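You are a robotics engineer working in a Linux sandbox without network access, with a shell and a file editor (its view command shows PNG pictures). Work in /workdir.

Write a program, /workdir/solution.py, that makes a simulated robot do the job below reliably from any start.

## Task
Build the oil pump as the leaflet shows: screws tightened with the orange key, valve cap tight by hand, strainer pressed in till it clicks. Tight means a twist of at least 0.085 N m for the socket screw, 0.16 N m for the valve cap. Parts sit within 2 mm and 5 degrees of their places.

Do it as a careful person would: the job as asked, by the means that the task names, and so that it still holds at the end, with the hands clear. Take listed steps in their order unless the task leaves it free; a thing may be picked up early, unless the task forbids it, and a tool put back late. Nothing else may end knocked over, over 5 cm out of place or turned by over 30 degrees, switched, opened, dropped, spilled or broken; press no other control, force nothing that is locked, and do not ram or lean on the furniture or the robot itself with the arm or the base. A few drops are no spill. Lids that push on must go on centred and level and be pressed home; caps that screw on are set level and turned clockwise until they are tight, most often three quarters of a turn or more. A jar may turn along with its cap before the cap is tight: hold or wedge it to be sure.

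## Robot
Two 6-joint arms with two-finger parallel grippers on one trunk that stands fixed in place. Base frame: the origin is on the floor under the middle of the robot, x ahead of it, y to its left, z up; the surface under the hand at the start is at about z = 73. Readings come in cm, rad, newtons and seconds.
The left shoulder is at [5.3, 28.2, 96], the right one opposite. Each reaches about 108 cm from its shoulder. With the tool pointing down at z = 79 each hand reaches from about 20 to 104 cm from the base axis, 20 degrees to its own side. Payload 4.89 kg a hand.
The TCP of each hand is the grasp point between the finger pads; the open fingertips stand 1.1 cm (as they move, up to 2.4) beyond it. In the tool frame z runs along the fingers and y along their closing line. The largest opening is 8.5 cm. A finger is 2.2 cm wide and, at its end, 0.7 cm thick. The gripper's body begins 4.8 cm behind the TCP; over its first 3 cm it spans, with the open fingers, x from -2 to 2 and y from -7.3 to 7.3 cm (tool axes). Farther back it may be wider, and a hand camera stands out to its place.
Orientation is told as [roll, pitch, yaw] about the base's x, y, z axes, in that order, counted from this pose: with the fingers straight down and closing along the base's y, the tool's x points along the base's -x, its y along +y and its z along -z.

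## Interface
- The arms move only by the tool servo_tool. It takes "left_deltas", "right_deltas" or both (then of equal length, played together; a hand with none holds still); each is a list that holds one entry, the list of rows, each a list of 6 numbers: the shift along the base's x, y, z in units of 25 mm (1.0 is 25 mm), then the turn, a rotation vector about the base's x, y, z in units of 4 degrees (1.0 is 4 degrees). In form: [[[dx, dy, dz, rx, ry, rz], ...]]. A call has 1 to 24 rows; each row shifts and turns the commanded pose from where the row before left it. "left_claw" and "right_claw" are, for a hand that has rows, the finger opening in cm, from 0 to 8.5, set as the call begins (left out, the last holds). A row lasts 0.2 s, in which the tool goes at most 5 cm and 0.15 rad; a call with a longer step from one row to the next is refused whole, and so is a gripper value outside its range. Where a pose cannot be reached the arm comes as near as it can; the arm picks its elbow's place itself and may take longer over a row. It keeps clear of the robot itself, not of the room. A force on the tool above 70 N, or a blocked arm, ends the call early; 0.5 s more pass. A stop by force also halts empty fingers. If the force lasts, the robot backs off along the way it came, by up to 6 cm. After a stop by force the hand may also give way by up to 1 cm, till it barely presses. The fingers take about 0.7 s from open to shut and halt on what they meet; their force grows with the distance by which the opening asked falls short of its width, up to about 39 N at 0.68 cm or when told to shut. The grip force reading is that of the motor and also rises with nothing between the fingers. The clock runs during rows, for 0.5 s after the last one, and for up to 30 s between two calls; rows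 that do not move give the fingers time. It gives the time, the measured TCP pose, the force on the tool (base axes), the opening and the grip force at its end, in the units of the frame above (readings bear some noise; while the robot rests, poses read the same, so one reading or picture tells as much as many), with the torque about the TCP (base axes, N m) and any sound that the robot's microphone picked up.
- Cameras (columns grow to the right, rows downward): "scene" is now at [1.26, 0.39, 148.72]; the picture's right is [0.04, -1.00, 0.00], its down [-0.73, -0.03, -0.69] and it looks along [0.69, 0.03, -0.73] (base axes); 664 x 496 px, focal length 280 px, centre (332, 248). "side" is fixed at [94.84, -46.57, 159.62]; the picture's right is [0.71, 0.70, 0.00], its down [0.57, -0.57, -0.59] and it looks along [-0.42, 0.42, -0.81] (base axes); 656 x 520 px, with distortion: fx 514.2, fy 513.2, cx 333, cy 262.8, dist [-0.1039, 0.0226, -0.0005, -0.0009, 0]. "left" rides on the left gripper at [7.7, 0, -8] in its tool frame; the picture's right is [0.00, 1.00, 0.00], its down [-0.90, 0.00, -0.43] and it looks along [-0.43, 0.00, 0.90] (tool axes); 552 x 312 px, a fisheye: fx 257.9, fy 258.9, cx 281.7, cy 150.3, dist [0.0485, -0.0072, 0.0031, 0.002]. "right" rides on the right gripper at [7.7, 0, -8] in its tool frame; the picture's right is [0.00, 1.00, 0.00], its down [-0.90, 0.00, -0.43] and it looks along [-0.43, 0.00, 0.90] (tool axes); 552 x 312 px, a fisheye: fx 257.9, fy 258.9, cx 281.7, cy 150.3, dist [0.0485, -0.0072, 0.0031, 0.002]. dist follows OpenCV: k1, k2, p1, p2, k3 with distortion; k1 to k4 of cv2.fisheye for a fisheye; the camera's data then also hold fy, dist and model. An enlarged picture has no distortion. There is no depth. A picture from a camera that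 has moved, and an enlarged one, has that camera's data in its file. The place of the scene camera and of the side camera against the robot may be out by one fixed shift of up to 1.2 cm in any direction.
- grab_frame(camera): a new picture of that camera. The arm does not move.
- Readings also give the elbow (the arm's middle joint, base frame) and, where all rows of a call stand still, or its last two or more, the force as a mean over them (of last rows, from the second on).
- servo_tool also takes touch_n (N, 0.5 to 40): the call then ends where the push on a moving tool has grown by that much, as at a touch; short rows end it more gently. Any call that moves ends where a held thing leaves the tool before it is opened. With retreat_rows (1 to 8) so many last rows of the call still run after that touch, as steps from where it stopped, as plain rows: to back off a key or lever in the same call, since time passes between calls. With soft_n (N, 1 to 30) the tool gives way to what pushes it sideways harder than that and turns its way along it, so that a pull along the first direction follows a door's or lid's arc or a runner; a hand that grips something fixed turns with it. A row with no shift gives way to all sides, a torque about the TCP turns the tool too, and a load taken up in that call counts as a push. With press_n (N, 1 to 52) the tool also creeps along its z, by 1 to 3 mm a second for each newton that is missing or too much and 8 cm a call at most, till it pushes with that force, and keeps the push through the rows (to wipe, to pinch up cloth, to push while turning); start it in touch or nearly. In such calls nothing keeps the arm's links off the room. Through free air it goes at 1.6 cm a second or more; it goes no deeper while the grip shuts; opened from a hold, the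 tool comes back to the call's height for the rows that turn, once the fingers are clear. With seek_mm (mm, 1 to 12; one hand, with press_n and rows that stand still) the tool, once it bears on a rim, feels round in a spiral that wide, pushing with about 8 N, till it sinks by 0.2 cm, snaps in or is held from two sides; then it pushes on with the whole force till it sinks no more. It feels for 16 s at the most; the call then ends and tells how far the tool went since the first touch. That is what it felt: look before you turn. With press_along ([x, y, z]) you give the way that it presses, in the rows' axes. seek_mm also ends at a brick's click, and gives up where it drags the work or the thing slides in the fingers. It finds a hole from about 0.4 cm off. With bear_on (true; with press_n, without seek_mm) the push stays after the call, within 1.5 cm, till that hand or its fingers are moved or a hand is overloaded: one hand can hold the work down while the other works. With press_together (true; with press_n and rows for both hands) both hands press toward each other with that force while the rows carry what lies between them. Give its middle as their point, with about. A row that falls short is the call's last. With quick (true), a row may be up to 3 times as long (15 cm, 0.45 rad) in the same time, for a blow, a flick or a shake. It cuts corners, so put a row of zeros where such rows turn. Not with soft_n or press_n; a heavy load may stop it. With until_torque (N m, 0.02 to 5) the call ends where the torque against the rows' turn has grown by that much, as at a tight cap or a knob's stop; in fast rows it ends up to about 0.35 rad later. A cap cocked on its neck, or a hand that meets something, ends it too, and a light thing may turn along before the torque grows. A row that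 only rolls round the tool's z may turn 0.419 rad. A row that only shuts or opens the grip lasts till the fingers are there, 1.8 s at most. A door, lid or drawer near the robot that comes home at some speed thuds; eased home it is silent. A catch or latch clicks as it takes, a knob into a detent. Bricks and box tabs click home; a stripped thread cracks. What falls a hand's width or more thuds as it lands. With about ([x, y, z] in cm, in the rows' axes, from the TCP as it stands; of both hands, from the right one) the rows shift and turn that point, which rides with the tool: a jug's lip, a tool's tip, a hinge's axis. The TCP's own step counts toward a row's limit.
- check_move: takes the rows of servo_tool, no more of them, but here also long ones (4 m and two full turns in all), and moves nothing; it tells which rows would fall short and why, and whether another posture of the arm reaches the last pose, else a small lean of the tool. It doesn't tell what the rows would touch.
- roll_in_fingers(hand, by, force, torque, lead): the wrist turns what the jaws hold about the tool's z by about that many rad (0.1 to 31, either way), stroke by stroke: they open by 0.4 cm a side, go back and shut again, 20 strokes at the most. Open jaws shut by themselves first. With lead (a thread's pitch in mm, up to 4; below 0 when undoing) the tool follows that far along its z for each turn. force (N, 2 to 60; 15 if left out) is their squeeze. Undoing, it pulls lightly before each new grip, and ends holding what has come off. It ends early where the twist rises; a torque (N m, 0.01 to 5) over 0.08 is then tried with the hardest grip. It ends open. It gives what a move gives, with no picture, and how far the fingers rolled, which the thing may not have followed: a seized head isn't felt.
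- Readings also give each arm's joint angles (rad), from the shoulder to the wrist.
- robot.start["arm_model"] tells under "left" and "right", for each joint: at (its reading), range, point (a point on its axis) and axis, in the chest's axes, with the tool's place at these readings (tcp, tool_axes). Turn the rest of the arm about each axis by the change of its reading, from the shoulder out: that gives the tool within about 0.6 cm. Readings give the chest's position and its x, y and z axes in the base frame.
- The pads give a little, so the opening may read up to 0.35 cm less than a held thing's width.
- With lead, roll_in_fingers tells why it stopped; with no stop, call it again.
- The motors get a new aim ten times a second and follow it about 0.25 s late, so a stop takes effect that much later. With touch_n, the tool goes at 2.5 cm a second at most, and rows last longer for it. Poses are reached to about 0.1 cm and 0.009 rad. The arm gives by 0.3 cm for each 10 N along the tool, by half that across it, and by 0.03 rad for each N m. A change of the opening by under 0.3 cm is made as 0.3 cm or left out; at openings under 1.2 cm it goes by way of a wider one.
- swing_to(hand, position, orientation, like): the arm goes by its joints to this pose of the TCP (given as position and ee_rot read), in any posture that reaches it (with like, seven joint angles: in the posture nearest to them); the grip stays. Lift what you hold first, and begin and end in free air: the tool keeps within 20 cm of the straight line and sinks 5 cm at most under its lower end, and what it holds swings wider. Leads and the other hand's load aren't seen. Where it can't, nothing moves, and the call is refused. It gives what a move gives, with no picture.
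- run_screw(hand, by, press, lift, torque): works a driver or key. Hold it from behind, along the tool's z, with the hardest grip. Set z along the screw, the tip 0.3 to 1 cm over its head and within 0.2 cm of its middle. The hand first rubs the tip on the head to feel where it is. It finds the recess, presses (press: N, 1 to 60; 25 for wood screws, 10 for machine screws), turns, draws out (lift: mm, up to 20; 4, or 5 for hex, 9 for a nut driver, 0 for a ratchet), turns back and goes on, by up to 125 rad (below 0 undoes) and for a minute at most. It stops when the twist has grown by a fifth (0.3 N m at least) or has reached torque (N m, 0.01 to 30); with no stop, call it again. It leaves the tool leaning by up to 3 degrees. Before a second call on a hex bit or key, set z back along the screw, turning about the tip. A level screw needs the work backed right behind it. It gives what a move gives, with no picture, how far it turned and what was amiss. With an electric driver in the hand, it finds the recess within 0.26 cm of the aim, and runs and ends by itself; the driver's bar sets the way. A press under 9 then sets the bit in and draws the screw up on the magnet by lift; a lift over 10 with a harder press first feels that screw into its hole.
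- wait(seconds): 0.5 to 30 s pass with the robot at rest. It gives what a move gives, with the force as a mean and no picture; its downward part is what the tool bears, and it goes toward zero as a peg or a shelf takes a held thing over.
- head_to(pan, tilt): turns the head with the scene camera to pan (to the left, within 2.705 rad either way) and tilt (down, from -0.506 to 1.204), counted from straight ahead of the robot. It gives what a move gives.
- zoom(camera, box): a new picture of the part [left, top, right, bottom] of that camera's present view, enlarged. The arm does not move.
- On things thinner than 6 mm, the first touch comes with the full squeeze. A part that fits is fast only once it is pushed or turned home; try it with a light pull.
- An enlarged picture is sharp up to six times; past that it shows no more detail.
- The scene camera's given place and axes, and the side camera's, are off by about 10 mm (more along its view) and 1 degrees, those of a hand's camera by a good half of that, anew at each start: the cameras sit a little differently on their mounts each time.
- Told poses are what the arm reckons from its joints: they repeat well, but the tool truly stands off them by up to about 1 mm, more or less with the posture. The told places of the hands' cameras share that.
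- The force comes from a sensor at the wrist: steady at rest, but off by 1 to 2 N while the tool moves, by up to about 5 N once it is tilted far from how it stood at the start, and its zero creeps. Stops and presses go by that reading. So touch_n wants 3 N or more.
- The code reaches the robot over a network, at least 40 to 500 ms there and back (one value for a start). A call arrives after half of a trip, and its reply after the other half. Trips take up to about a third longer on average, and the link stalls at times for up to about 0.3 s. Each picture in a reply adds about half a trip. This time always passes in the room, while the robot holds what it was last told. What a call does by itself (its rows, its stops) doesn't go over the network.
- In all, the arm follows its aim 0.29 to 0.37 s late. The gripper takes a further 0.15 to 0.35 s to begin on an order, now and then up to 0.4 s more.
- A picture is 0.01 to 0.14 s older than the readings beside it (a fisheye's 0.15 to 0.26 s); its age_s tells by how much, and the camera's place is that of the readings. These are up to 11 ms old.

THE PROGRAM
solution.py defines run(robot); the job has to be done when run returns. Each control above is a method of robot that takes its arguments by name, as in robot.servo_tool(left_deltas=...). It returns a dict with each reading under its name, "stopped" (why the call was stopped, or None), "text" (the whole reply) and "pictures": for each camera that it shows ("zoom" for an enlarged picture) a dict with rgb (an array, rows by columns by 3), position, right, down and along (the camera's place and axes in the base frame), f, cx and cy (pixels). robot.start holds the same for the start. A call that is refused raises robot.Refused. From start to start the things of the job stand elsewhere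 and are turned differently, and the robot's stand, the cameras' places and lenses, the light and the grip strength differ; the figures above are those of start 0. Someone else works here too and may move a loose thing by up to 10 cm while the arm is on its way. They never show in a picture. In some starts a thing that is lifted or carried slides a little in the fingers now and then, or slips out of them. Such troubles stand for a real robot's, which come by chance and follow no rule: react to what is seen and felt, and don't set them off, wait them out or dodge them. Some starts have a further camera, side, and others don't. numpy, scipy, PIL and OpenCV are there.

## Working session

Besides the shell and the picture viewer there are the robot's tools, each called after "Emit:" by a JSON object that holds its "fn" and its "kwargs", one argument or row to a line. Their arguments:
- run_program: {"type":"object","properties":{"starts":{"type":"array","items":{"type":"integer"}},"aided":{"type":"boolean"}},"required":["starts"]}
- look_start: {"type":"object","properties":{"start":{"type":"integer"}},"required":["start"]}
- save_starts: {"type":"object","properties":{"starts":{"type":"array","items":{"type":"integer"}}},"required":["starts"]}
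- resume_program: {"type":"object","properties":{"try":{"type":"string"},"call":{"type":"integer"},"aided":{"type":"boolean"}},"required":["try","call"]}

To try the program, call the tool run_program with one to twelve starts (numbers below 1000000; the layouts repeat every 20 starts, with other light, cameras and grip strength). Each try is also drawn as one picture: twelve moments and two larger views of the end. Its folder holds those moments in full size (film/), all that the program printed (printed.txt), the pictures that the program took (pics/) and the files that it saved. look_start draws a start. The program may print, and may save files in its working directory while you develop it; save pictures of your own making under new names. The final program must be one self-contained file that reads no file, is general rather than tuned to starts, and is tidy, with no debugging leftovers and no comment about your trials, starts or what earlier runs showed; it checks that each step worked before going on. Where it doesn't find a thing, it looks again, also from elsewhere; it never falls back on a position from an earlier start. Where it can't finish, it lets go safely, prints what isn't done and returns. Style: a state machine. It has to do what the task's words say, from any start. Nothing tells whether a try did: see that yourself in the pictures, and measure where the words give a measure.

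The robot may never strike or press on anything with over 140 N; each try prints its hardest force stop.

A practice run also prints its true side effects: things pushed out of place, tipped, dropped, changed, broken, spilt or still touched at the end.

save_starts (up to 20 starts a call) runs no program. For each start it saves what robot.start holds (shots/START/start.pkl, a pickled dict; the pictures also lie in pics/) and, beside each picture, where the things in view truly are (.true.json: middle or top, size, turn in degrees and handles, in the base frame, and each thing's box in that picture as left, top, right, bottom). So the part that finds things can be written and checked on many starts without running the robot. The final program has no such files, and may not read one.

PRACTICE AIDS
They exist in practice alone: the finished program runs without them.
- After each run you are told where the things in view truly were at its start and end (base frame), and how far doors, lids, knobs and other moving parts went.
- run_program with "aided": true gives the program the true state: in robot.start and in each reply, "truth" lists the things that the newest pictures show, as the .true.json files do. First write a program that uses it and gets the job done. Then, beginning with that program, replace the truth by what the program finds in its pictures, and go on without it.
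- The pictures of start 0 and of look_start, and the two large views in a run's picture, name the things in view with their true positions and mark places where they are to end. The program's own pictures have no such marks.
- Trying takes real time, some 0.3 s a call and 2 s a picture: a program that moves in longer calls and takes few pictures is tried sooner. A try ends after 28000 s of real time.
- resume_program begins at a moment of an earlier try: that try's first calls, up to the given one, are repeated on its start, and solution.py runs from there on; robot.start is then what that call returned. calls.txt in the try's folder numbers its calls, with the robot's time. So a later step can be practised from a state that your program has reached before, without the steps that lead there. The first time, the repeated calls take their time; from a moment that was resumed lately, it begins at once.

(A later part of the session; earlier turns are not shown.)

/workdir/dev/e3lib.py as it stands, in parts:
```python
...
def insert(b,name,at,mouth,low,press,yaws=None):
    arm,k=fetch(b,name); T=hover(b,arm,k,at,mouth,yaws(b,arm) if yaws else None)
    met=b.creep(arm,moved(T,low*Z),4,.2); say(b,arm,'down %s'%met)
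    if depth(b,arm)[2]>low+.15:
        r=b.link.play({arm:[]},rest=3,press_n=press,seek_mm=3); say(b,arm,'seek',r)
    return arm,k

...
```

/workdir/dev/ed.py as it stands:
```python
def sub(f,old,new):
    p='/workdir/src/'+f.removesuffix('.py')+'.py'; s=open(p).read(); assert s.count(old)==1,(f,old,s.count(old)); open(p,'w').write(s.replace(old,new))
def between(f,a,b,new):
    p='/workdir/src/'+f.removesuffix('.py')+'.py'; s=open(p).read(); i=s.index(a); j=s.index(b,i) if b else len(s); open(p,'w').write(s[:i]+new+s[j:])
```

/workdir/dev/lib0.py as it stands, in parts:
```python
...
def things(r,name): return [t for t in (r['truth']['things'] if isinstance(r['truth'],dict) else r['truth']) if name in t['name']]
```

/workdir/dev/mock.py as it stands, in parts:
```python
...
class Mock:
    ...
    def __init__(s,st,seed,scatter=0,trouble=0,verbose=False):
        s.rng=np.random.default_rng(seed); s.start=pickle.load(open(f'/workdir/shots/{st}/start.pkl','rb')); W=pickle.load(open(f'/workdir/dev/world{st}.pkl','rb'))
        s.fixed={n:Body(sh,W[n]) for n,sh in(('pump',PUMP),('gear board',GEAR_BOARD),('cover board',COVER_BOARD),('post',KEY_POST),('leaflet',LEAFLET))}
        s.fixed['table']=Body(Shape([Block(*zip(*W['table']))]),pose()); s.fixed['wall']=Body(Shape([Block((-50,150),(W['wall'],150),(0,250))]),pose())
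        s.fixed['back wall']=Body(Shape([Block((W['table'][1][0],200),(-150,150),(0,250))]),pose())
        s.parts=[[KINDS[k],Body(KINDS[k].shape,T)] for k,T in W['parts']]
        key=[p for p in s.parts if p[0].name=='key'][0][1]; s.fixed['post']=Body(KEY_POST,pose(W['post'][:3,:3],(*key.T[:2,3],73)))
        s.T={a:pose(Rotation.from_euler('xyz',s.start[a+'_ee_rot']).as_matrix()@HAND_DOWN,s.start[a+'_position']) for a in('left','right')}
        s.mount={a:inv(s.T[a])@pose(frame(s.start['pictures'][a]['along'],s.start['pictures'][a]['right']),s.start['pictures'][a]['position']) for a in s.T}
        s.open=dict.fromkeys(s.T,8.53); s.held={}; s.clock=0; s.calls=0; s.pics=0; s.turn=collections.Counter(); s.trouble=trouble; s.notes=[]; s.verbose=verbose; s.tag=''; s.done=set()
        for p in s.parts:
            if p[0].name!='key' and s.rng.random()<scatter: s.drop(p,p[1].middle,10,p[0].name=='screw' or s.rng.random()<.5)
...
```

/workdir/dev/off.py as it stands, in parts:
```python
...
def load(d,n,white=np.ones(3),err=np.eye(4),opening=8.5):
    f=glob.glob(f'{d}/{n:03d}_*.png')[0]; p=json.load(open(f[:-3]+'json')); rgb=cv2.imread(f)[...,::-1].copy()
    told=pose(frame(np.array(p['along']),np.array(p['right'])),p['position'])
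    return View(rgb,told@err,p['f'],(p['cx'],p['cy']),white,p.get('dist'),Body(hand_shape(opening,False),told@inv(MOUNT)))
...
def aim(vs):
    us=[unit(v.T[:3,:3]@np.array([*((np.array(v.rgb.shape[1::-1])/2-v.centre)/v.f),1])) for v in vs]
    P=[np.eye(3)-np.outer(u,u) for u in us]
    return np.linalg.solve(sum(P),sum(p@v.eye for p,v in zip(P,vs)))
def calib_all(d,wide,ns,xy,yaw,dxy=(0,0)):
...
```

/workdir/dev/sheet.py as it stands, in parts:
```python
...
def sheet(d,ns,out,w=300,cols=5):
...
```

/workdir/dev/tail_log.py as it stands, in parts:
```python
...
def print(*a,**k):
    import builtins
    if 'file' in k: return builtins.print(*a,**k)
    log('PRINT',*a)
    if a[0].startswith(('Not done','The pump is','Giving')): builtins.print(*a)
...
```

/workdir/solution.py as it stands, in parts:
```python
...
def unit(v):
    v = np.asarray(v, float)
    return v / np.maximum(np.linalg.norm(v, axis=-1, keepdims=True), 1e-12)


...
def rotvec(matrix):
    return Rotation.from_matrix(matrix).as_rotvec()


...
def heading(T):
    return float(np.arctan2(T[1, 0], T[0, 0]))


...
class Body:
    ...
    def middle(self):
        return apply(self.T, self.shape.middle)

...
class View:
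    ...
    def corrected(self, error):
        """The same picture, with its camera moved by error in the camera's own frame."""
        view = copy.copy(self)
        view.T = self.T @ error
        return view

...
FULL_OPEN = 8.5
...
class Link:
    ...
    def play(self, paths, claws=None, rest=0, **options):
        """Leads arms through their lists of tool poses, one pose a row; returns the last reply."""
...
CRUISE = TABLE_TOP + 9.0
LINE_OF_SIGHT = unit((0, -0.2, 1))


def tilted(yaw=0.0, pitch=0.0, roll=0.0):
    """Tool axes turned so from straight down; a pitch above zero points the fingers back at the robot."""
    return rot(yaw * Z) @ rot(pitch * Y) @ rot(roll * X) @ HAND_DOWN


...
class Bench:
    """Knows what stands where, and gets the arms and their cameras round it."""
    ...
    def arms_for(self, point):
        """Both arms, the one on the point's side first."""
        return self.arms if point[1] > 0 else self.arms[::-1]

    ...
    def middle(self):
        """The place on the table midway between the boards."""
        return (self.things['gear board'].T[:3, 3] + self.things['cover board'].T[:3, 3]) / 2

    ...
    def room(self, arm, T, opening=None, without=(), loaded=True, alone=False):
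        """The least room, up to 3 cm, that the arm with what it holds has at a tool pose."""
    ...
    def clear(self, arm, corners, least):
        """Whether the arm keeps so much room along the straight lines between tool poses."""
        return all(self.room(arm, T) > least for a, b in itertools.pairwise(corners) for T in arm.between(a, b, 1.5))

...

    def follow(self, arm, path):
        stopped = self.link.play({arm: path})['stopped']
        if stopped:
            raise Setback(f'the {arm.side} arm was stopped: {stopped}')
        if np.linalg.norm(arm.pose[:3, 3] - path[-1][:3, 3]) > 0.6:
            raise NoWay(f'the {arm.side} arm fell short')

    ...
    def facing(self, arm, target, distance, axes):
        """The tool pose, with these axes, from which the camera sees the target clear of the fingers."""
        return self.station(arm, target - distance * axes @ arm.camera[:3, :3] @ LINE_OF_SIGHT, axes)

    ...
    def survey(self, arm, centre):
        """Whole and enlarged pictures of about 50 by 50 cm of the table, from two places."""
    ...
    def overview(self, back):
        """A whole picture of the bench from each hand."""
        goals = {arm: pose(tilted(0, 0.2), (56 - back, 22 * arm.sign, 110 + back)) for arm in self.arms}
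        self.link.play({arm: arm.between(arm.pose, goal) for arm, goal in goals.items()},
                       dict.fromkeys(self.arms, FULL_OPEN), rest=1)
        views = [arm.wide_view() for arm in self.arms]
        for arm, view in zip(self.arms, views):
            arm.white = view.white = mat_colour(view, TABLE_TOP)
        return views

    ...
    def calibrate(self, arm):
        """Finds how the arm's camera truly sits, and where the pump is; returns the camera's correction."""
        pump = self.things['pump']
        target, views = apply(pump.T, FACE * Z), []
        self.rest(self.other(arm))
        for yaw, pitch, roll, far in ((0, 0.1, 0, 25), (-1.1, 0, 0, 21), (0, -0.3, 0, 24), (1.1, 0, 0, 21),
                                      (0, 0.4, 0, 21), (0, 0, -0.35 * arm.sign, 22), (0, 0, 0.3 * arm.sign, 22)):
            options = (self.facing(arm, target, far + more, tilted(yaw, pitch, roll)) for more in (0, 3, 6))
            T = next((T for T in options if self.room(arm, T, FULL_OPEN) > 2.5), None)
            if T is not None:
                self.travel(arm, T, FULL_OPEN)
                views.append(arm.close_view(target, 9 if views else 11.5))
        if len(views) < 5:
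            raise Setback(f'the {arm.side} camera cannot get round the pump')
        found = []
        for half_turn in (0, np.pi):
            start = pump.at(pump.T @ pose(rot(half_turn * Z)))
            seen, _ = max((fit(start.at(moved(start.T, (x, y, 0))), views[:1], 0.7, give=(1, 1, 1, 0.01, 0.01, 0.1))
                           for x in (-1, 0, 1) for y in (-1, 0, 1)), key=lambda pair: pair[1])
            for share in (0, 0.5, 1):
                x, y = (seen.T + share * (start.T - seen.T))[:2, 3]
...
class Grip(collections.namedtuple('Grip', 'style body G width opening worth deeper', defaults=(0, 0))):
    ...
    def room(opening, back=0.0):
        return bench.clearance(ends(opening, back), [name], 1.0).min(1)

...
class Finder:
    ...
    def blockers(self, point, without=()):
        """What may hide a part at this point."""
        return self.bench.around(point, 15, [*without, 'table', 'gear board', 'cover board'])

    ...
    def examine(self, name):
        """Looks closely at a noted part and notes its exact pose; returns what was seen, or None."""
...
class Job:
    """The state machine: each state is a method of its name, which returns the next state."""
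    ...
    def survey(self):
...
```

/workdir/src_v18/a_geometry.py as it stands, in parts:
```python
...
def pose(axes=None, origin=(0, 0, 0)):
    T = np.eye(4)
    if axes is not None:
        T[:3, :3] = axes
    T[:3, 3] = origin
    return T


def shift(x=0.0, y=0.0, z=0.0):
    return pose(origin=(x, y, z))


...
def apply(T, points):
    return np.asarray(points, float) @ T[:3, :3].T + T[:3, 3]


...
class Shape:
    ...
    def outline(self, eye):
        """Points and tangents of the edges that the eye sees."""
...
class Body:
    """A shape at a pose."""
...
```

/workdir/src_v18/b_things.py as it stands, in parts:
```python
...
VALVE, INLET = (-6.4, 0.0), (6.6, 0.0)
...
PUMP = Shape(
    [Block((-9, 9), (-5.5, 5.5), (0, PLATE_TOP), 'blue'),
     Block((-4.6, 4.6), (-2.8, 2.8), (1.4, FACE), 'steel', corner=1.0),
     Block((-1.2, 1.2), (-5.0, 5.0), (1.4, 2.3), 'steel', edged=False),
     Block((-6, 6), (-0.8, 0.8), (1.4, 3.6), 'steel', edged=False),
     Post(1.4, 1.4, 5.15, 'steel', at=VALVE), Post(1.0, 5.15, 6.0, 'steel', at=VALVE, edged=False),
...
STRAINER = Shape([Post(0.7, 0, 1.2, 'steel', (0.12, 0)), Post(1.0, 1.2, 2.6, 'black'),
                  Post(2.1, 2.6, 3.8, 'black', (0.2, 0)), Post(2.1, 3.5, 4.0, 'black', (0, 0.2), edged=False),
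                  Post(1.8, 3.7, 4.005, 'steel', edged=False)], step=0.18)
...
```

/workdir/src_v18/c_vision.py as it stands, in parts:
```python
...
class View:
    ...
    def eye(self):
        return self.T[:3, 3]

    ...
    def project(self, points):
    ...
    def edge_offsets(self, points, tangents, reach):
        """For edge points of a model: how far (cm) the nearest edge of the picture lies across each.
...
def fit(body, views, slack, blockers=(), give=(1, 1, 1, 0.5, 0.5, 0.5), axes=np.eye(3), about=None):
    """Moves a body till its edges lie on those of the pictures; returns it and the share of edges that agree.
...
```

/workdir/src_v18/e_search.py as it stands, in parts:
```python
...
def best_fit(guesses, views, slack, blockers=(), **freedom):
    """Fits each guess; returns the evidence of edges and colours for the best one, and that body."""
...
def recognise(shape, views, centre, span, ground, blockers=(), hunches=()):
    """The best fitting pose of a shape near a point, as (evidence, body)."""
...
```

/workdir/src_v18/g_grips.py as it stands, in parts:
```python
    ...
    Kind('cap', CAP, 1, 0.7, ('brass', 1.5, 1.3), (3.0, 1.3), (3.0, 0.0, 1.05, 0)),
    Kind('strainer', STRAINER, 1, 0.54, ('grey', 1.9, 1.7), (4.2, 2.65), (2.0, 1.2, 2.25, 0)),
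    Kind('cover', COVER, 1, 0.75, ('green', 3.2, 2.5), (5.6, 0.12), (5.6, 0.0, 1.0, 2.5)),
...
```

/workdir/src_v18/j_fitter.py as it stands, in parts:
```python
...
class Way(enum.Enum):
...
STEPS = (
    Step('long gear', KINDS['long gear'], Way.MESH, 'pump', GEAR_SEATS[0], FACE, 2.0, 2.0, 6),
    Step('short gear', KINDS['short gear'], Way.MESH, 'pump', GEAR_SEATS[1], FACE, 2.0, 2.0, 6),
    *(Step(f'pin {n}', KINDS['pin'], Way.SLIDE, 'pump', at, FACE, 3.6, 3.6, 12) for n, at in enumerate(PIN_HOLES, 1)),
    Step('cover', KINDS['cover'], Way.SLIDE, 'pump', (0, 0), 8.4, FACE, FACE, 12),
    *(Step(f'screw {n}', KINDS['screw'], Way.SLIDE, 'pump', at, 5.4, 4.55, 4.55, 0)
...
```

View /tmp/sheet.png

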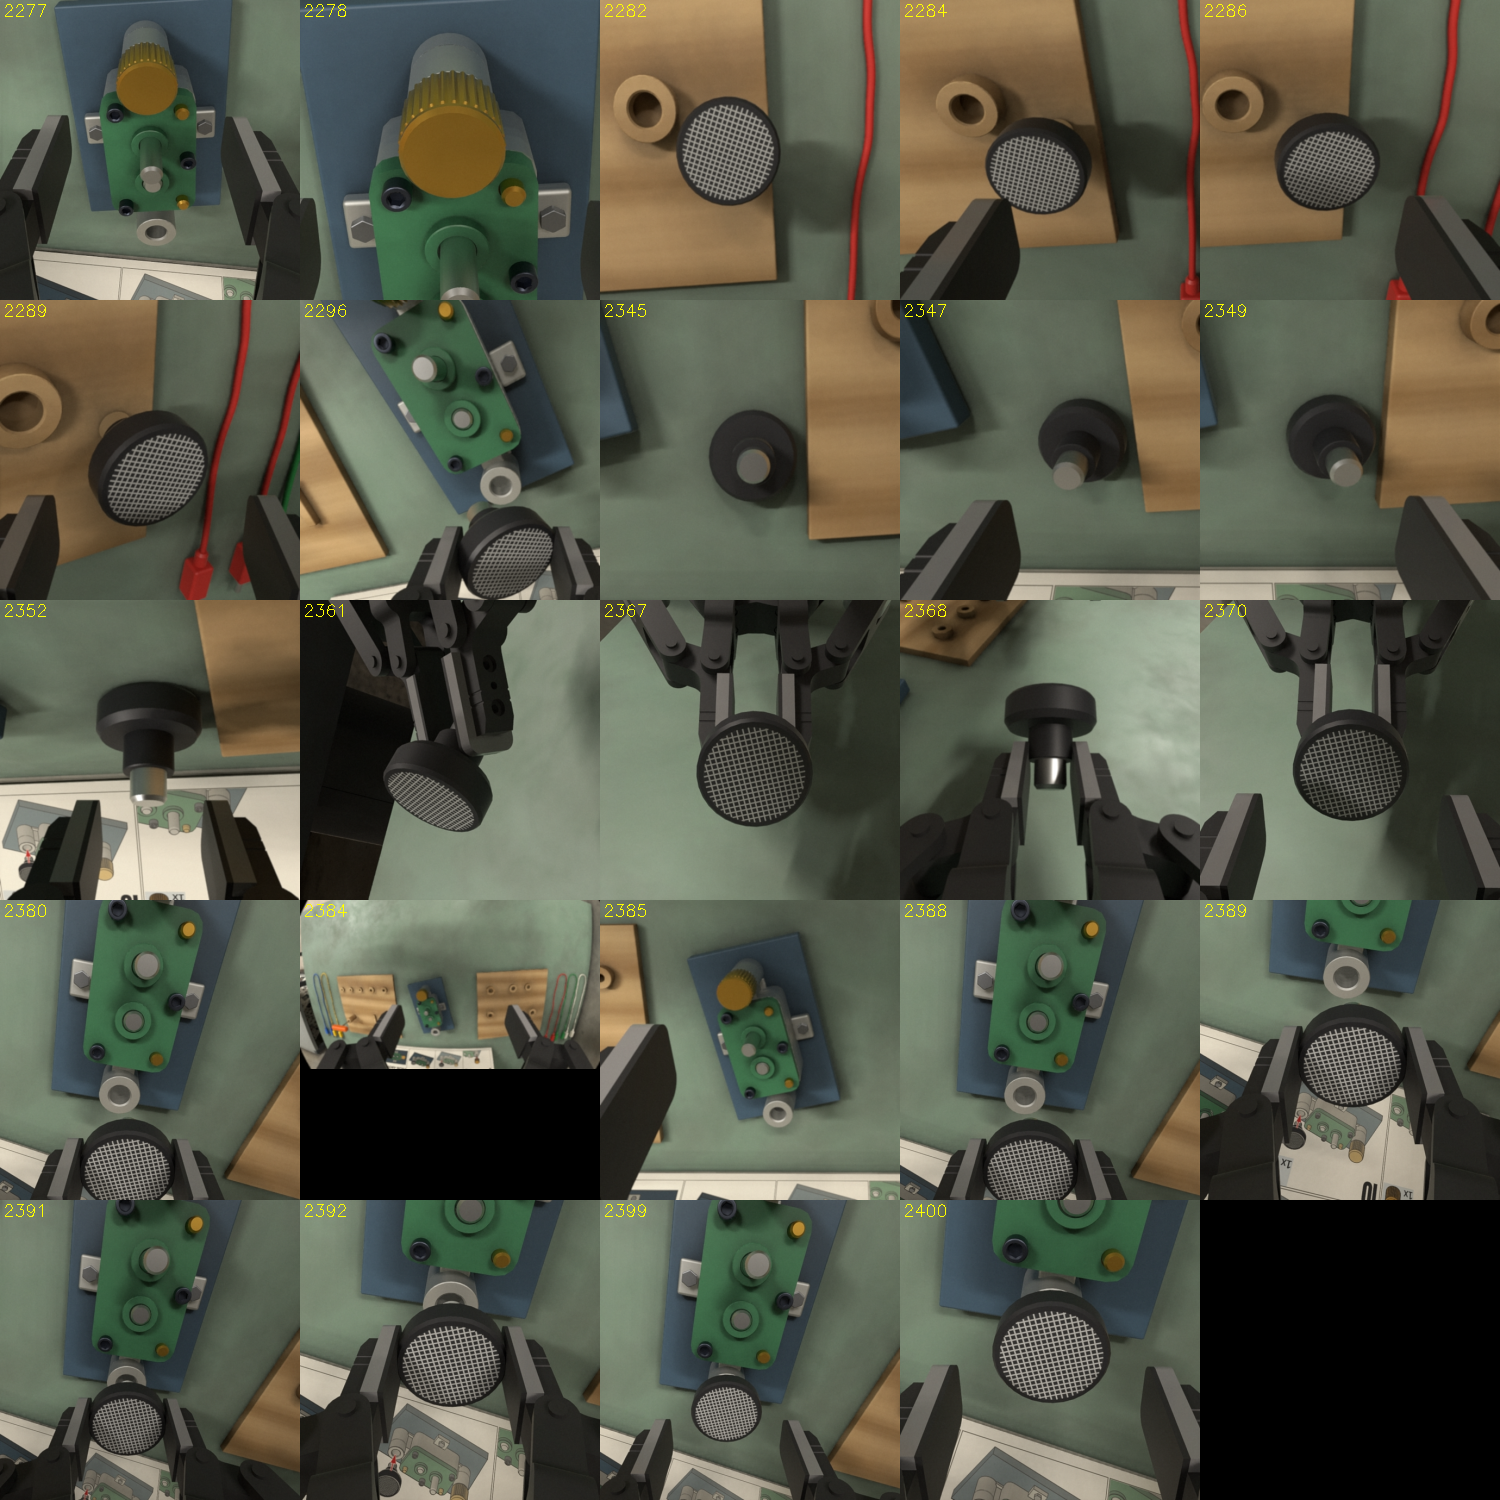

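```bash
cd /workdir; export OMP_NUM_THREADS=1 OPENBLAS_NUM_THREADS=1; cat > /tmp/a.py <<'E'
sys_path=__import__('sys').path; sys_path.insert(0,'/workdir/dev')
from off import *
import pickle
d='/workdir/keep/018/p114'; q='/workdir/keep/018/q114'
ns=sorted(int(f.split('/')[-1][:-9]) for f in glob.glob(q+'/*_zoom.png'))
yaw=np.radians(13); C={}
for name,dd,wide,nn in (('018 L',d,2,[7,9,12,14,17,19]),('second L',q,2,ns[1:12:2]),('018 R',d,3,[23,26,28,31,33,35]),('second R',q,3,ns[13::2])):
    white,views,found=calib_all(dd,wide,nn,(69.5,3.2),yaw)
    a,p,e,each=max(found,key=lambda t:t[0]); C[name]=white,e,p.T
pickle.dump(C,open('/tmp/C.pkl','wb'))
for name in ('018 L','second L'):
    white,e,T=C[name]
    vs=[load(d,n,white,e) for n in (2282,2284,2286)]
    up=Body(STRAINER,pose(np.eye(3),(73.5,41.5,73.9)))
    print(name,'aim',aim(vs))
    ev,b=recognise(STRAINER,vs,up.middle,0.4*STRAINER.reach+.4,73); print('  free',ev,b.T[:3,3],b.axis)
    ev,b=best_fit([up],vs,0.35,give=(1,1,.01,1e-4,1e-4,.5)); print('  upright',ev,b.T[:3,3],b.axis)
    ev,b=best_fit([up],vs,0.35); print('  from upright',ev,b.T[:3,3],b.axis)
for name,n in (('018 L',2296),('second L',2296),('018 R',2380),('second R',2380)):
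    white,e,T=C[name]; pump=Body(PUMP,T); v=load(d,n,white,e,4.2)
    parts=[Body(s.kind.shape,T@pose(np.eye(3),(*s.at,s.home))) for s in STEPS if s.way is not Way.DRIVE and s.base=='pump' and s.title!='strainer']
    held=Body(STRAINER,T@shift(*INLET,9.5))
    b,ag=fit(pump,[v],0.3,parts+[held],give=(.3,.3,.01,1e-4,1e-4,.02)); print(name,n,ag,(b.T-T)[:3,3],len(v.outline(pump,parts+[held])[0]))
    img=v.rgb[...,::-1].copy(); pts,tg=v.outline(b,parts+[held]); P=apply(b.T,pts); off,w,_=v.edge_offsets(P,tg@b.T[:3,:3].T,0.09)
    for (x,y),o,ww in zip(v.project(P),off,w): cv2.circle(img,(int(round(x)),int(round(y))),2,(0,255,0) if ww*np.exp(-(o/.06)**2)>.4 else (0,0,255),-1)
    cv2.imwrite(f'/tmp/o{n}.png',img)
cv2.imwrite('/tmp/sheet.png',np.hstack([cv2.resize(cv2.imread(f'/tmp/o{n}.png'),(600,600)) for n in (2296,2380)]))
E
python3 /tmp/a.py
```

```text
018 L aim [73.02 42.3  77.23]
  free 0.6603812009769394 [73.29 41.52 73.96] [0.07 0.03 1.  ]
  upright 0.7589025550028436 [73.49 41.63 73.9 ] [-0.  0.  1.]
  from upright 0.7130143057616178 [73.38 41.67 73.98] [ 0.03 -0.07  1.  ]
second L aim [73.   42.28 77.18]
  free 0.9121620868645488 [73.42 41.5  73.96] [0.01 0.   1.  ]
  upright 0.8920218238164161 [73.49 41.51 73.9 ] [ 0. -0.  1.]
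  from upright 0.9109625626991895 [73.42 41.5  73.96] [0.01 0.   1.  ]
018 L 2296 0.750503709673325 [ 0.06 -0.06  0.  ] 178
second L 2296 0.7491033067555558 [0.04 0.   0.  ] 182
018 R 2380 0.8092134164233264 [ 0.03 -0.01  0.  ] 164
second R 2380 0.8211172168783913 [0.02 0.02 0.  ] 163
```

View /tmp/sheet.png

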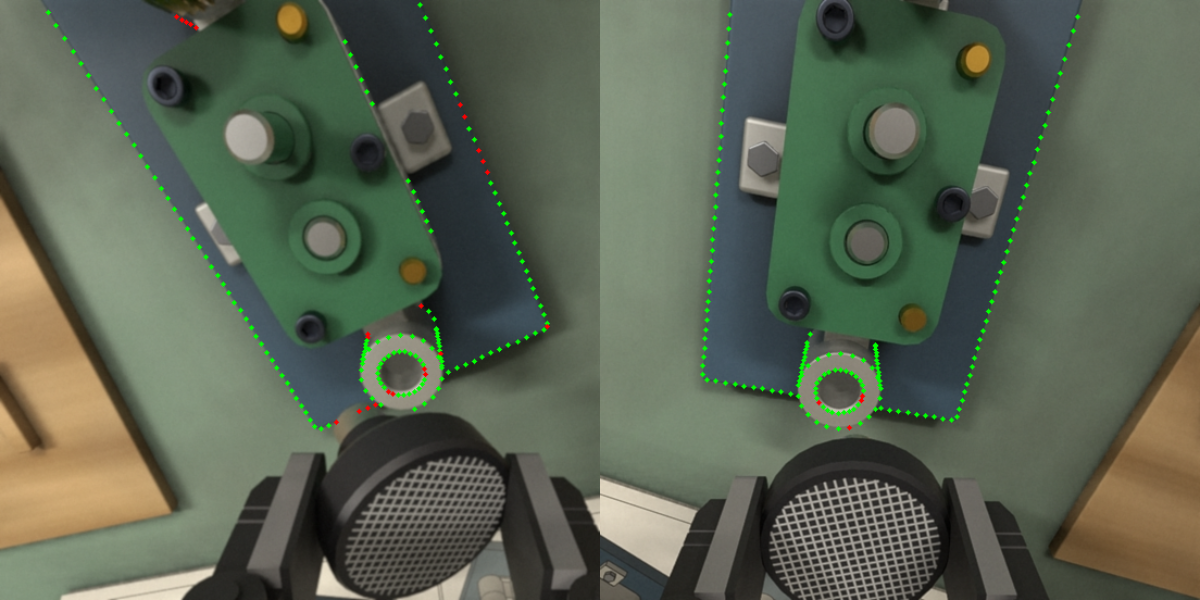

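```bash
cd /workdir; cat > /tmp/e.py <<'E'
import sys; sys.path.insert(0,'/workdir/dev')
from ed import *
sub('f_bench','''    def follow(self, arm, path):
        stopped = self.link.play({arm: path})['stopped']
''','''    def follow(self, arm, path):
        """Leads the arm along a path and lets it settle, since a picture is older than the readings beside it."""
        stopped = self.link.play({arm: path}, rest=2)['stopped']
''')
sub('f_bench','dict.fromkeys(self.arms, FULL_OPEN), rest=1)','dict.fromkeys(self.arms, FULL_OPEN), rest=3)')
between('f_bench','''        for yaw, pitch, roll, far in ((0, 0.1, 0, 25)''','''            T = next((T for T in options if self.room(arm, T, FULL_OPEN) > 2.5), None)''','''        for yaw, pitch, roll, far, aside in CALIBRATION_VIEWS:
            axes, aim = tilted(yaw, pitch, roll * arm.sign), target + aside * Y
            options = (self.facing(arm, aim, far + more, axes) for more in (0, 3, 6))
''')
sub('f_bench','if len(views) < 5:','if len(views) < 7:')
sub('f_bench','''LINE_OF_SIGHT = unit((0, -0.2, 1))
''','''LINE_OF_SIGHT = unit((0, -0.2, 1))
# The hand's yaw, pitch and roll, the camera's distance, and how far beside the pump it aims.
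CALIBRATION_VIEWS = ((0, 0.1, 0, 25, 0), (-1.1, 0, 0, 21, 0), (0, -0.3, 0, 24, 0), (1.1, 0, 0, 21, 0),
                     (0, 0.4, 0, 21, 0), (0, 0, -0.35, 22, 0), (0, 0, 0.3, 22, 0),
                     (0, 0.1, 0, 22, -11), (0, 0.1, 0, 22, 11), (0, 0.1, 0, 34, 16), (0, 0.1, 0, 34, -16))
''')
E
python3 /tmp/e.py; cat > dev/caltest.py <<'E'


# ---- development only
np.set_printoptions(precision=2,suppress=True,linewidth=170)
_cal=calibrate; _LAST={}
def calibrate(pump,views,slack,blockers=()):
    r=_cal(pump,views,slack,blockers)
    if slack<0.5 and r[2]>_LAST.get('a',0): _LAST.update(a=r[2],views=[v.corrected(r[1]) for v in views],pump=r[0])
    return r
_bc=Bench.calibrate; ALT={}
def _c(self,arm):
    _LAST.clear(); e=_bc(self,arm); vs,p=_LAST['views'],_LAST['pump']
    print(arm.side,len(vs),'%.2f'%_LAST['a'],e[:3,3],np.degrees(rotvec(e[:3,:3])),p.T[:3,3],'%.2f'%np.degrees(heading(p.T)),np.array([fit(p,[v],0.1,give=(1e-3,)*6)[1] for v in vs]))
    ALT[arm.side]=[np.eye(4)]
    for k in (2,4):
        q,d,a=_cal(p,vs[:-k],0.25); ALT[arm.side].append(d); print('   without',k,'%.2f'%a,d[:3,3],np.degrees(rotvec(d[:3,:3])),q.T[:3,3],'%.2f'%np.degrees(heading(q.T)))
    return e
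Bench.calibrate=_c
def run(robot):
    job=Job(robot); job.calibrate(); job.survey(); f,b=job.finder,job.bench
    print([(t['centre'],t['yaw']) for t in robot.start['truth'] if t['name']=='oil pump'])
    tot=[]
    for name in list(f.loose):
        side=b.arms_for(b.things[name].middle)[0].side; s=f.examine(name)
        if not s: print(name,None); continue
        body=b.things[name]; bl=f.blockers(body.middle,[name])
        ev=[best_fit([body],[v.corrected(d) for v in s.views],0.2,bl) for d in ALT[side]]; tot.append([e for e,_ in ev])
        print(name,'%.2f'%s.evidence,np.array(tot[-1]),body.middle,'dz',np.array([x.middle[2]-body.middle[2] for _,x in ev]))
    print('mean',np.mean(tot,0).round(3))
E
cat src/*.py dev/caltest.py > solution.py; python3 -m py_compile solution.py
```

```text
(no output)
```

Emit:
{"fn": "run_program", "kwargs": {
  "starts": [114,111,110,24],
  "aided": true
}}

```text
start 114: the program ran to its end; ended at 228 s after 146 calls; force stops 0; side effects: none; picture: runs/020_start114/film.png
truly, at the start (base frame, cm): oil pump middle [69.6, 3.1, 76.0], turned 13.0 degrees; long-shafted pump gear middle [68.6, 30.6, 77.1], turned 111.0 degrees; short-shafted pump gear middle [64.2, 14.7, 75.1], turned -121.0 degrees; locating pin middle [57.6, -27.4, 74.2], turned 109.0 degrees; locating pin middle [69.4, -31.4, 75.1], turned 174.0 degrees; pump cover middle [80.0, -18.3, 75.0], turned 17.0 degrees; relief plunger middle [68.0, 22.8, 76.1], turned -16.0 degrees; relief spring middle [70.4, 14.9, 74.6], turned -166.0 degrees; socket screw middle [71.1, -18.7, 74.3], turned -130.0 degrees; socket screw middle [69.6, -25.4, 74.3], turned 102.0 degrees; socket screw middle [72.1, -29.0, 74.3], turned -48.0 degrees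; valve cap middle [84.4, 29.9, 74.5], turned 89.0 degrees; oil strainer middle [73.5, 41.5, 75.9], turned -19.0 degrees; pump gear parts board middle [69.5, 30.5, 74.0], turned -86.0 degrees; t-handled hex key middle [75.0, -29.0, 79.0], turned -90.0 degrees; pump cover parts board middle [71.0, -22.0, 75.4], turned -90.0 degrees
truly, at the end (base frame, cm): oil pump middle [69.6, 3.1, 76.0], turned 13.0 degrees; long-shafted pump gear middle [68.6, 30.6, 77.1], turned 111.0 degrees; short-shafted pump gear middle [64.2, 14.7, 75.1], turned -121.0 degrees; locating pin middle [57.6, -27.4, 74.2], turned 109.0 degrees; locating pin middle [69.4, -31.4, 75.1], turned 174.0 degrees; pump cover middle [80.0, -18.3, 75.0], turned 17.0 degrees; relief plunger middle [68.0, 22.8, 76.1], turned -16.0 degrees; relief spring middle [70.4, 14.9, 74.6], turned -166.0 degrees; socket screw middle [71.1, -18.7, 74.3], turned -130.0 degrees; socket screw middle [69.6, -25.4, 74.3], turned 102.0 degrees; socket screw middle [72.1, -29.0, 74.3], turned -48.0 degrees; valve cap middle [84.4, 29.9, 74.5], turned 89.0 degrees; oil strainer middle [73.5, 41.5, 75.9], turned -19.0 degrees; pump gear parts board middle [69.5, 30.5, 74.0], turned -86.0 degrees; oil pump leaflet middle [96.5, 3.5, 86.3], turned -90.0 degrees; red test lead middle [70.3, 50.0, 73.3]
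left 9 0.67 [-0.07  0.39  0.52] [ 0.34 -0.46 -0.05] [69.58  3.09 72.98] 12.42 [0.76 0.79 0.74 0.8  0.71 0.78 0.72 0.73 0.71]
   without 2 0.70 [-0.    0.05  0.01] [ 0.12 -0.    0.06] [69.58  3.09 72.98] 12.37
   without 4 0.72 [-0.02  0.08 -0.01] [ 0.17 -0.02  0.25] [69.58  3.09 73.02] 12.20
right 8 0.70 [-0.13 -0.15 -0.3 ] [ 0.46  0.26 -0.51] [69.62  3.18 73.  ] 12.57 [0.81 0.83 0.73 0.84 0.79 0.7  0.74 0.72]
   without 2 0.74 [-0.04  0.14 -0.02] [0.35 0.06 0.19] [69.61  3.17 73.  ] 12.48
   without 4 0.77 [-0.    0.12 -0.03] [ 0.27 -0.02  0.14] [69.62  3.18 73.04] 12.46
[([69.6, 3.1, 76.0], 13.0)]
key 1 1.23 [1.23 1.21 1.23] [ 75.01 -28.91  79.  ] dz [-0.18 -0.16 -0.14]
cover 2 1.27 [1.27 1.27 1.27] [ 80.03 -18.22  74.95] dz [0.   0.03 0.04]
pin 3 1.15 [1.14 1.03 1.07] [ 69.45 -31.33  75.1 ] dz [-0.09 -0.05 -0.04]
screw 4 1.02 [1.01 0.91 0.93] [ 72.19 -28.99  74.35] dz [-0.12 -0.11 -0.09]
pin 5 1.07 [1.06 1.   1.03] [ 57.65 -27.37  74.2 ] dz [-0.07 -0.06 -0.05]
screw 6 None
screw 7 0.30 [0.28 0.26 0.27] [ 83.93 -45.69  73.48] dz [ 0.02 -0.04 -0.02]
strainer 8 1.12 [1.13 1.13 1.03] [73.49 41.52 75.9 ] dz [-0.   -0.01  0.03]
cap 9 0.93 [0.93 0.93 0.9 ] [84.42 29.84 74.52] dz [-0.12 -0.13 -0.08]
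short gear 10 0.91 [0.91 0.89 0.76] [64.16 14.63 75.1 ] dz [-0.09 -0.09 -0.08]
long gear 11 0.92 [0.92 0.93 0.86] [68.59 30.62 77.1 ] dz [-0.09 -0.1  -0.08]
spring 12 1.26 [1.23 1.22 1.17] [70.42 14.82 74.6 ] dz [-0.11 -0.12 -0.04]
plunger 13 0.71 [0.72 0.7  0.65] [67.98 22.74 76.1 ] dz [-0.1  -0.1  -0.04]
mean [0.98 0.96 0.93]

start 111: the program ran to its end; ended at 213 s after 146 calls; force stops 0; side effects: none; picture: runs/020_start111/film.png
truly, at the start (base frame, cm): oil pump middle [66.9, 9.4, 76.0], turned 71.0 degrees; long-shafted pump gear middle [73.9, 37.7, 77.1], turned 173.0 degrees; short-shafted pump gear middle [84.6, 26.4, 76.0], turned 12.0 degrees; locating pin middle [67.1, -7.5, 75.1], turned 153.0 degrees; locating pin middle [74.9, -18.6, 75.1], turned 48.0 degrees; pump cover middle [80.7, -7.0, 75.2], turned 17.0 degrees; relief plunger middle [72.7, 45.5, 76.1], turned 21.0 degrees; relief spring middle [64.8, 42.6, 75.5], turned -144.0 degrees; socket screw middle [73.3, -12.7, 74.3], turned 80.0 degrees; socket screw middle [76.9, -24.7, 74.3], turned -39.0 degrees; socket screw middle [62.9, -30.1, 73.4], turned 93.0 degrees; valve cap middle [86.1, 40.4, 75.2], turned -15.0 degrees; oil strainer middle [85.2, 48.1, 75.9], turned 174.0 degrees; t-handled hex key middle [82.1, -23.1, 79.0], turned -86.0 degrees; pump cover parts board middle [77.6, -16.4, 75.4], turned -86.0 degrees; yellow test lead middle [75.3, -38.0, 73.3]
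truly, at the end (base frame, cm): oil pump middle [66.9, 9.4, 76.0], turned 71.0 degrees; long-shafted pump gear middle [73.9, 37.7, 77.1], turned 173.0 degrees; short-shafted pump gear middle [84.6, 26.4, 76.0], turned 12.0 degrees; locating pin middle [67.1, -7.5, 75.1], turned 153.0 degrees; locating pin middle [74.9, -18.6, 75.1], turned 48.0 degrees; pump cover middle [80.7, -7.0, 75.2], turned 17.0 degrees; relief plunger middle [72.7, 45.5, 76.1], turned 21.0 degrees; relief spring middle [64.8, 42.6, 75.5], turned -144.0 degrees; socket screw middle [73.3, -12.7, 74.3], turned 80.0 degrees; socket screw middle [76.9, -24.7, 74.3], turned -39.0 degrees; socket screw middle [62.9, -30.1, 73.4], turned 93.0 degrees; valve cap middle [86.1, 40.4, 75.2], turned -15.0 degrees; oil strainer middle [85.2, 48.1, 75.9], turned 174.0 degrees; pump gear parts board middle [76.5, 36.5, 74.0], turned -90.0 degrees; red test lead middle [75.3, 55.0, 73.3]; green test lead middle [75.3, 61.0, 73.3]
left 11 0.73 [0.27 0.06 0.37] [-0.36 -0.14  0.14] [66.87  9.36 73.02] 71.32 [0.75 0.82 0.72 0.84 0.77 0.75 0.82 0.8  0.81 0.81 0.8 ]
   without 2 0.75 [-0.03  0.09  0.02] [ 0.26  0.09 -0.04] [66.87  9.36 73.01] 71.39
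   without 4 0.76 [-0.1   0.07  0.03] [ 0.21  0.36 -0.43] [66.87  9.37 73.01] 71.86
right 7 0.69 [ 0.29  0.62 -0.04] [-0.61  0.09 -0.09] [66.87  9.3  72.96] 71.23 [0.74 0.79 0.74 0.83 0.69 0.79 0.78]
   without 2 0.71 [-0.05  0.15  0.05] [ 0.4   0.24 -0.41] [66.87  9.3  72.94] 71.77
   without 4 0.74 [-0.08  0.12  0.07] [ 0.39  0.22 -0.13] [66.87  9.3  72.91] 71.47
[([66.9, 9.4, 76.0], 71.0)]
key 1 1.24 [1.23 1.18 1.23] [ 82.   -23.25  79.  ] dz [-0.24 -0.25 -0.28]
cover 2 1.24 [1.24 1.08 1.21] [80.62 -7.1  75.26] dz [-0.12 -0.17 -0.18]
pin 3 1.14 [1.14 1.   1.13] [ 74.81 -18.68  75.1 ] dz [-0.14 -0.18 -0.2 ]
screw 4 0.87 [0.85 0.83 0.88] [ 76.86 -24.78  74.34] dz [-0.09 -0.11 -0.16]
screw 5 1.05 [1.06 0.9  1.04] [ 62.88 -30.23  73.45] dz [-0.14 -0.15 -0.2 ]
pin 6 1.13 [1.13 1.02 1.14] [67.04 -7.65 75.1 ] dz [-0.13 -0.16 -0.18]
screw 7 0.83 [0.84 0.84 0.89] [ 73.27 -12.85  74.34] dz [-0.21 -0.14 -0.25]
strainer 8 1.13 [1.14 1.11 0.85] [85.2  48.03 75.9 ] dz [ 0.02  0.01 -0.04]
cap 9 0.96 [0.96 0.98 0.88] [86.12 40.34 75.2 ] dz [-0.03 -0.05 -0.  ]
short gear 10 0.89 [0.89 0.89 0.79] [84.58 26.32 76.  ] dz [-0.07 -0.1  -0.16]
long gear 11 0.95 [0.96 0.97 0.71] [73.93 37.7  77.1 ] dz [ 0.02  0.   -0.03]
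spring 12 1.26 [1.25 1.23 1.11] [64.78 42.56 75.5 ] dz [-0.02 -0.04 -0.04]
plunger 13 0.81 [0.81 0.79 0.7 ] [72.69 45.49 76.1 ] dz [-0.04 -0.06 -0.01]
mean [1.04 0.99 0.97]

start 110: the program ran to its end; ended at 220 s after 148 calls; force stops 0; side effects: none; picture: runs/020_start110/film.png
truly, at the start (base frame, cm): oil pump middle [56.2, 3.6, 76.0], turned -112.0 degrees; long-shafted pump gear middle [53.5, 30.5, 76.2], turned -22.0 degrees; short-shafted pump gear middle [55.0, 40.5, 76.0], turned -17.0 degrees; locating pin middle [56.5, -31.4, 75.1], turned 73.0 degrees; locating pin middle [73.2, -7.2, 74.2], turned 51.0 degrees; pump cover middle [71.0, -19.3, 75.3], turned 171.0 degrees; relief plunger middle [77.7, 25.4, 76.1], turned 58.0 degrees; relief spring middle [71.9, 28.1, 75.5], turned -135.0 degrees; socket screw middle [56.4, -19.6, 74.3], turned 36.0 degrees; socket screw middle [55.8, -25.9, 74.3], turned 33.0 degrees; socket screw middle [63.6, -32.8, 74.3], turned 82.0 degrees; valve cap middle [75.8, 33.0, 75.2], turned 103.0 degrees; oil strainer middle [71.9, 39.2, 75.9], turned 76.0 degrees; t-handled hex key middle [70.0, -29.0, 79.0], turned -90.0 degrees; pump gear parts board middle [66.7, 29.0, 74.0], turned -86.0 degrees; pump cover parts board middle [66.0, -22.0, 75.4], turned -90.0 degrees
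truly, at the end (base frame, cm): oil pump middle [56.2, 3.6, 76.0], turned -112.0 degrees; long-shafted pump gear middle [53.5, 30.5, 76.2], turned -22.0 degrees; short-shafted pump gear middle [55.0, 40.5, 76.0], turned -17.0 degrees; locating pin middle [56.5, -31.4, 75.1], turned 73.0 degrees; locating pin middle [73.2, -7.2, 74.2], turned 51.0 degrees; pump cover middle [71.0, -19.3, 75.3], turned 171.0 degrees; relief plunger middle [77.7, 25.4, 76.1], turned 58.0 degrees; relief spring middle [71.9, 28.1, 75.5], turned -135.0 degrees; socket screw middle [56.4, -19.6, 74.3], turned 36.0 degrees; socket screw middle [55.8, -25.9, 74.3], turned 33.0 degrees; socket screw middle [63.6, -32.8, 74.3], turned 82.0 degrees; valve cap middle [75.8, 33.0, 75.2], turned 103.0 degrees; oil strainer middle [71.9, 39.2, 75.9], turned 76.0 degrees; red plug middle [80.9, 52.0, 73.7], turned 90.0 degrees; red plug middle [80.9, 48.0, 73.7], turned 90.0 degrees; green plug middle [80.9, 54.0, 73.7], turned 90.0 degrees
left 11 0.72 [-0.14  0.25  0.38] [ 0.06 -0.27 -0.12] [56.19  3.63 73.09] -111.94 [0.8  0.82 0.71 0.82 0.72 0.8  0.69 0.83 0.82 0.75 0.75]
   without 2 0.74 [-0.05  0.06  0.02] [0.16 0.11 0.03] [56.19  3.63 73.08] -111.93
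   without 4 0.74 [-0.06  0.06  0.02] [0.18 0.08 0.33] [56.19  3.62 73.08] -112.21
right 11 0.72 [-0.41 -0.05  0.65] [-0.24  0.09  0.33] [56.23  3.73 72.9 ] -111.85 [0.79 0.85 0.79 0.87 0.8  0.73 0.69 0.83 0.78 0.76 0.81]
   without 2 0.74 [-0.03 -0.01  0.  ] [-0.03  0.05  0.13] [56.23  3.73 72.91] -111.96
   without 4 0.75 [ 0.03 -0.02  0.01] [-0.03 -0.26  0.83] [56.23  3.73 72.91] -112.71
[([56.2, 3.6, 76.0], -112.0)]
key 1 1.05 [1.05 1.07 0.81] [ 70.05 -28.87  79.  ] dz [-0.2  -0.21 -0.11]
cover 2 1.30 [1.3  1.27 0.98] [ 71.05 -19.17  75.2 ] dz [-0.    0.    0.01]
pin 3 1.09 [1.1  1.07 0.82] [73.23 -7.1  74.2 ] dz [-0.21 -0.2  -0.09]
pin 4 1.21 [1.21 1.15 0.92] [ 56.54 -31.27  75.1 ] dz [-0.15 -0.16 -0.05]
screw 5 1.05 [1.04 0.99 0.74] [ 56.42 -19.45  74.35] dz [-0.17 -0.17 -0.13]
screw 6 1.03 [1.03 0.96 0.72] [ 55.85 -25.75  74.34] dz [-0.2  -0.18 -0.14]
screw 7 0.88 [0.87 0.88 0.68] [ 63.62 -32.68  74.35] dz [-0.08 -0.12 -0.09]
strainer 8 1.14 [1.14 1.11 0.98] [71.84 39.23 75.9 ] dz [0.13 0.12 0.1 ]
short gear 9 1.01 [1.   1.01 0.85] [55.04 40.47 76.  ] dz [0.05 0.03 0.01]
cap 10 0.98 [0.98 0.97 0.89] [75.84 33.08 75.2 ] dz [0.03 0.02 0.02]
spring 11 1.27 [1.26 1.26 1.16] [71.92 28.08 75.5 ] dz [0.03 0.01 0.06]
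plunger 12 0.37 [0.37 0.36 0.37] [81.55 59.05 75.2 ] dz [-0.07 -0.06 -0.03]
mean [1.03 1.01 0.83]

start 24: the program ran to its end; ended at 224 s after 150 calls; force stops 0; side effects: none; picture: runs/020_start24/film.png
truly, at the start (base frame, cm): oil pump middle [63.1, 7.1, 76.0], turned -169.0 degrees; long-shafted pump gear middle [79.4, 38.5, 77.1], turned -158.0 degrees; short-shafted pump gear middle [66.5, 48.2, 75.1], turned 15.0 degrees; locating pin middle [57.9, -16.5, 74.2], turned 108.0 degrees; locating pin middle [77.9, -2.7, 74.2], turned -90.0 degrees; pump cover middle [60.3, -9.6, 74.8], turned -9.0 degrees; relief plunger middle [76.9, 48.9, 73.5], turned 154.0 degrees; relief spring middle [73.4, 47.8, 73.5], turned 0.0 degrees; socket screw middle [68.5, -15.2, 74.3], turned -12.0 degrees; socket screw middle [65.3, -19.8, 74.3], turned 17.0 degrees; socket screw middle [70.8, -24.6, 74.3], turned -148.0 degrees; valve cap middle [79.4, 28.2, 75.2], turned 18.0 degrees; oil strainer middle [69.2, 32.7, 75.9], turned 104.0 degrees; t-handled hex key middle [75.0, -24.0, 79.0], turned -90.0 degrees; pump cover parts board middle [71.0, -17.0, 75.4], turned -90.0 degrees; pump gear parts board middle [68.4, 33.3, 74.0], turned -89.0 degrees
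truly, at the end (base frame, cm): oil pump middle [63.1, 7.1, 76.0], turned -169.0 degrees; long-shafted pump gear middle [79.4, 38.5, 77.1], turned -158.0 degrees; short-shafted pump gear middle [66.5, 48.2, 75.1], turned 15.0 degrees; locating pin middle [57.9, -16.5, 74.2], turned 108.0 degrees; locating pin middle [77.9, -2.7, 74.2], turned -90.0 degrees; pump cover middle [60.3, -9.6, 74.8], turned -9.0 degrees; relief plunger middle [76.9, 48.9, 73.5], turned 154.0 degrees; relief spring middle [73.4, 47.8, 73.5], turned 0.0 degrees; socket screw middle [68.5, -15.2, 74.3], turned -12.0 degrees; socket screw middle [65.3, -19.8, 74.3], turned 17.0 degrees; socket screw middle [70.8, -24.6, 74.3], turned -148.0 degrees; valve cap middle [79.4, 28.2, 75.2], turned 18.0 degrees; oil strainer middle [69.2, 32.7, 75.9], turned 104.0 degrees; pump gear parts board middle [68.4, 33.3, 74.0], turned -89.0 degrees; red test lead middle [70.3, 55.0, 73.3]; red plug middle [85.9, 53.0, 73.7], turned 90.0 degrees
left 11 0.71 [-0.11  0.24  0.86] [0.23 0.32 0.17] [63.12  7.15 73.1 ] -168.65 [0.82 0.8  0.75 0.79 0.75 0.78 0.77 0.76 0.74 0.75 0.74]
   without 2 0.72 [-0.02  0.04  0.01] [ 0.11  0.04 -0.02] [63.12  7.15 73.09] -168.62
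   without 4 0.74 [-0.03  0.03  0.02] [0.11 0.04 0.17] [63.13  7.15 73.09] -168.78
right 9 0.74 [-0.75 -0.17  0.56] [ 0.18 -0.07 -0.46] [63.16  7.12 72.98] -168.71 [0.86 0.86 0.73 0.85 0.8  0.81 0.81 0.78 0.76]
   without 2 0.76 [-0.04  0.02  0.02] [0.08 0.11 0.02] [63.16  7.12 72.97] -168.68
   without 4 0.78 [-0.02  0.06  0.01] [ 0.14  0.08 -0.04] [63.16  7.12 73.  ] -168.62
[([63.1, 7.1, 76.0], -169.0)]
key 1 1.07 [1.07 1.07 1.08] [ 75.04 -23.98  79.  ] dz [-0.16 -0.18 -0.16]
cover 2 1.33 [1.33 1.32 1.31] [60.37 -9.58 74.78] dz [ 0.   -0.02 -0.  ]
pin 3 1.08 [1.08 1.08 1.1 ] [77.94 -2.7  74.2 ] dz [-0.09 -0.11 -0.09]
screw 4 0.97 [0.96 0.96 0.95] [ 68.54 -15.22  74.35] dz [-0.1  -0.12 -0.1 ]
screw 5 0.95 [0.94 0.95 0.95] [ 70.87 -24.6   74.35] dz [-0.13 -0.16 -0.13]
screw 6 1.00 [0.99 0.98 0.97] [ 65.33 -19.73  74.35] dz [-0.11 -0.13 -0.11]
pin 7 1.06 [1.06 1.05 1.09] [ 57.96 -16.51  74.2 ] dz [-0.07 -0.09 -0.08]
strainer 8 1.23 [1.23 1.22 1.19] [69.19 32.73 75.9 ] dz [0.1  0.09 0.08]
cap 9 0.93 [0.93 0.93 0.9 ] [79.45 28.27 75.2 ] dz [0.04 0.05 0.03]
short gear 10 0.91 [0.91 0.91 0.8 ] [66.51 48.2  75.1 ] dz [0.06 0.06 0.06]
long gear 11 0.86 [0.87 0.88 0.83] [79.36 38.56 77.1 ] dz [0.06 0.05 0.04]
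spring 12 0.85 [0.85 0.85 0.83] [73.47 47.81 73.63] dz [-0.08 -0.09 -0.08]
plunger 13 0.94 [0.94 0.95 0.88] [76.95 48.91 73.53] dz [-0.05 -0.05 -0.03]
mean [1.01 1.01 0.99]
```

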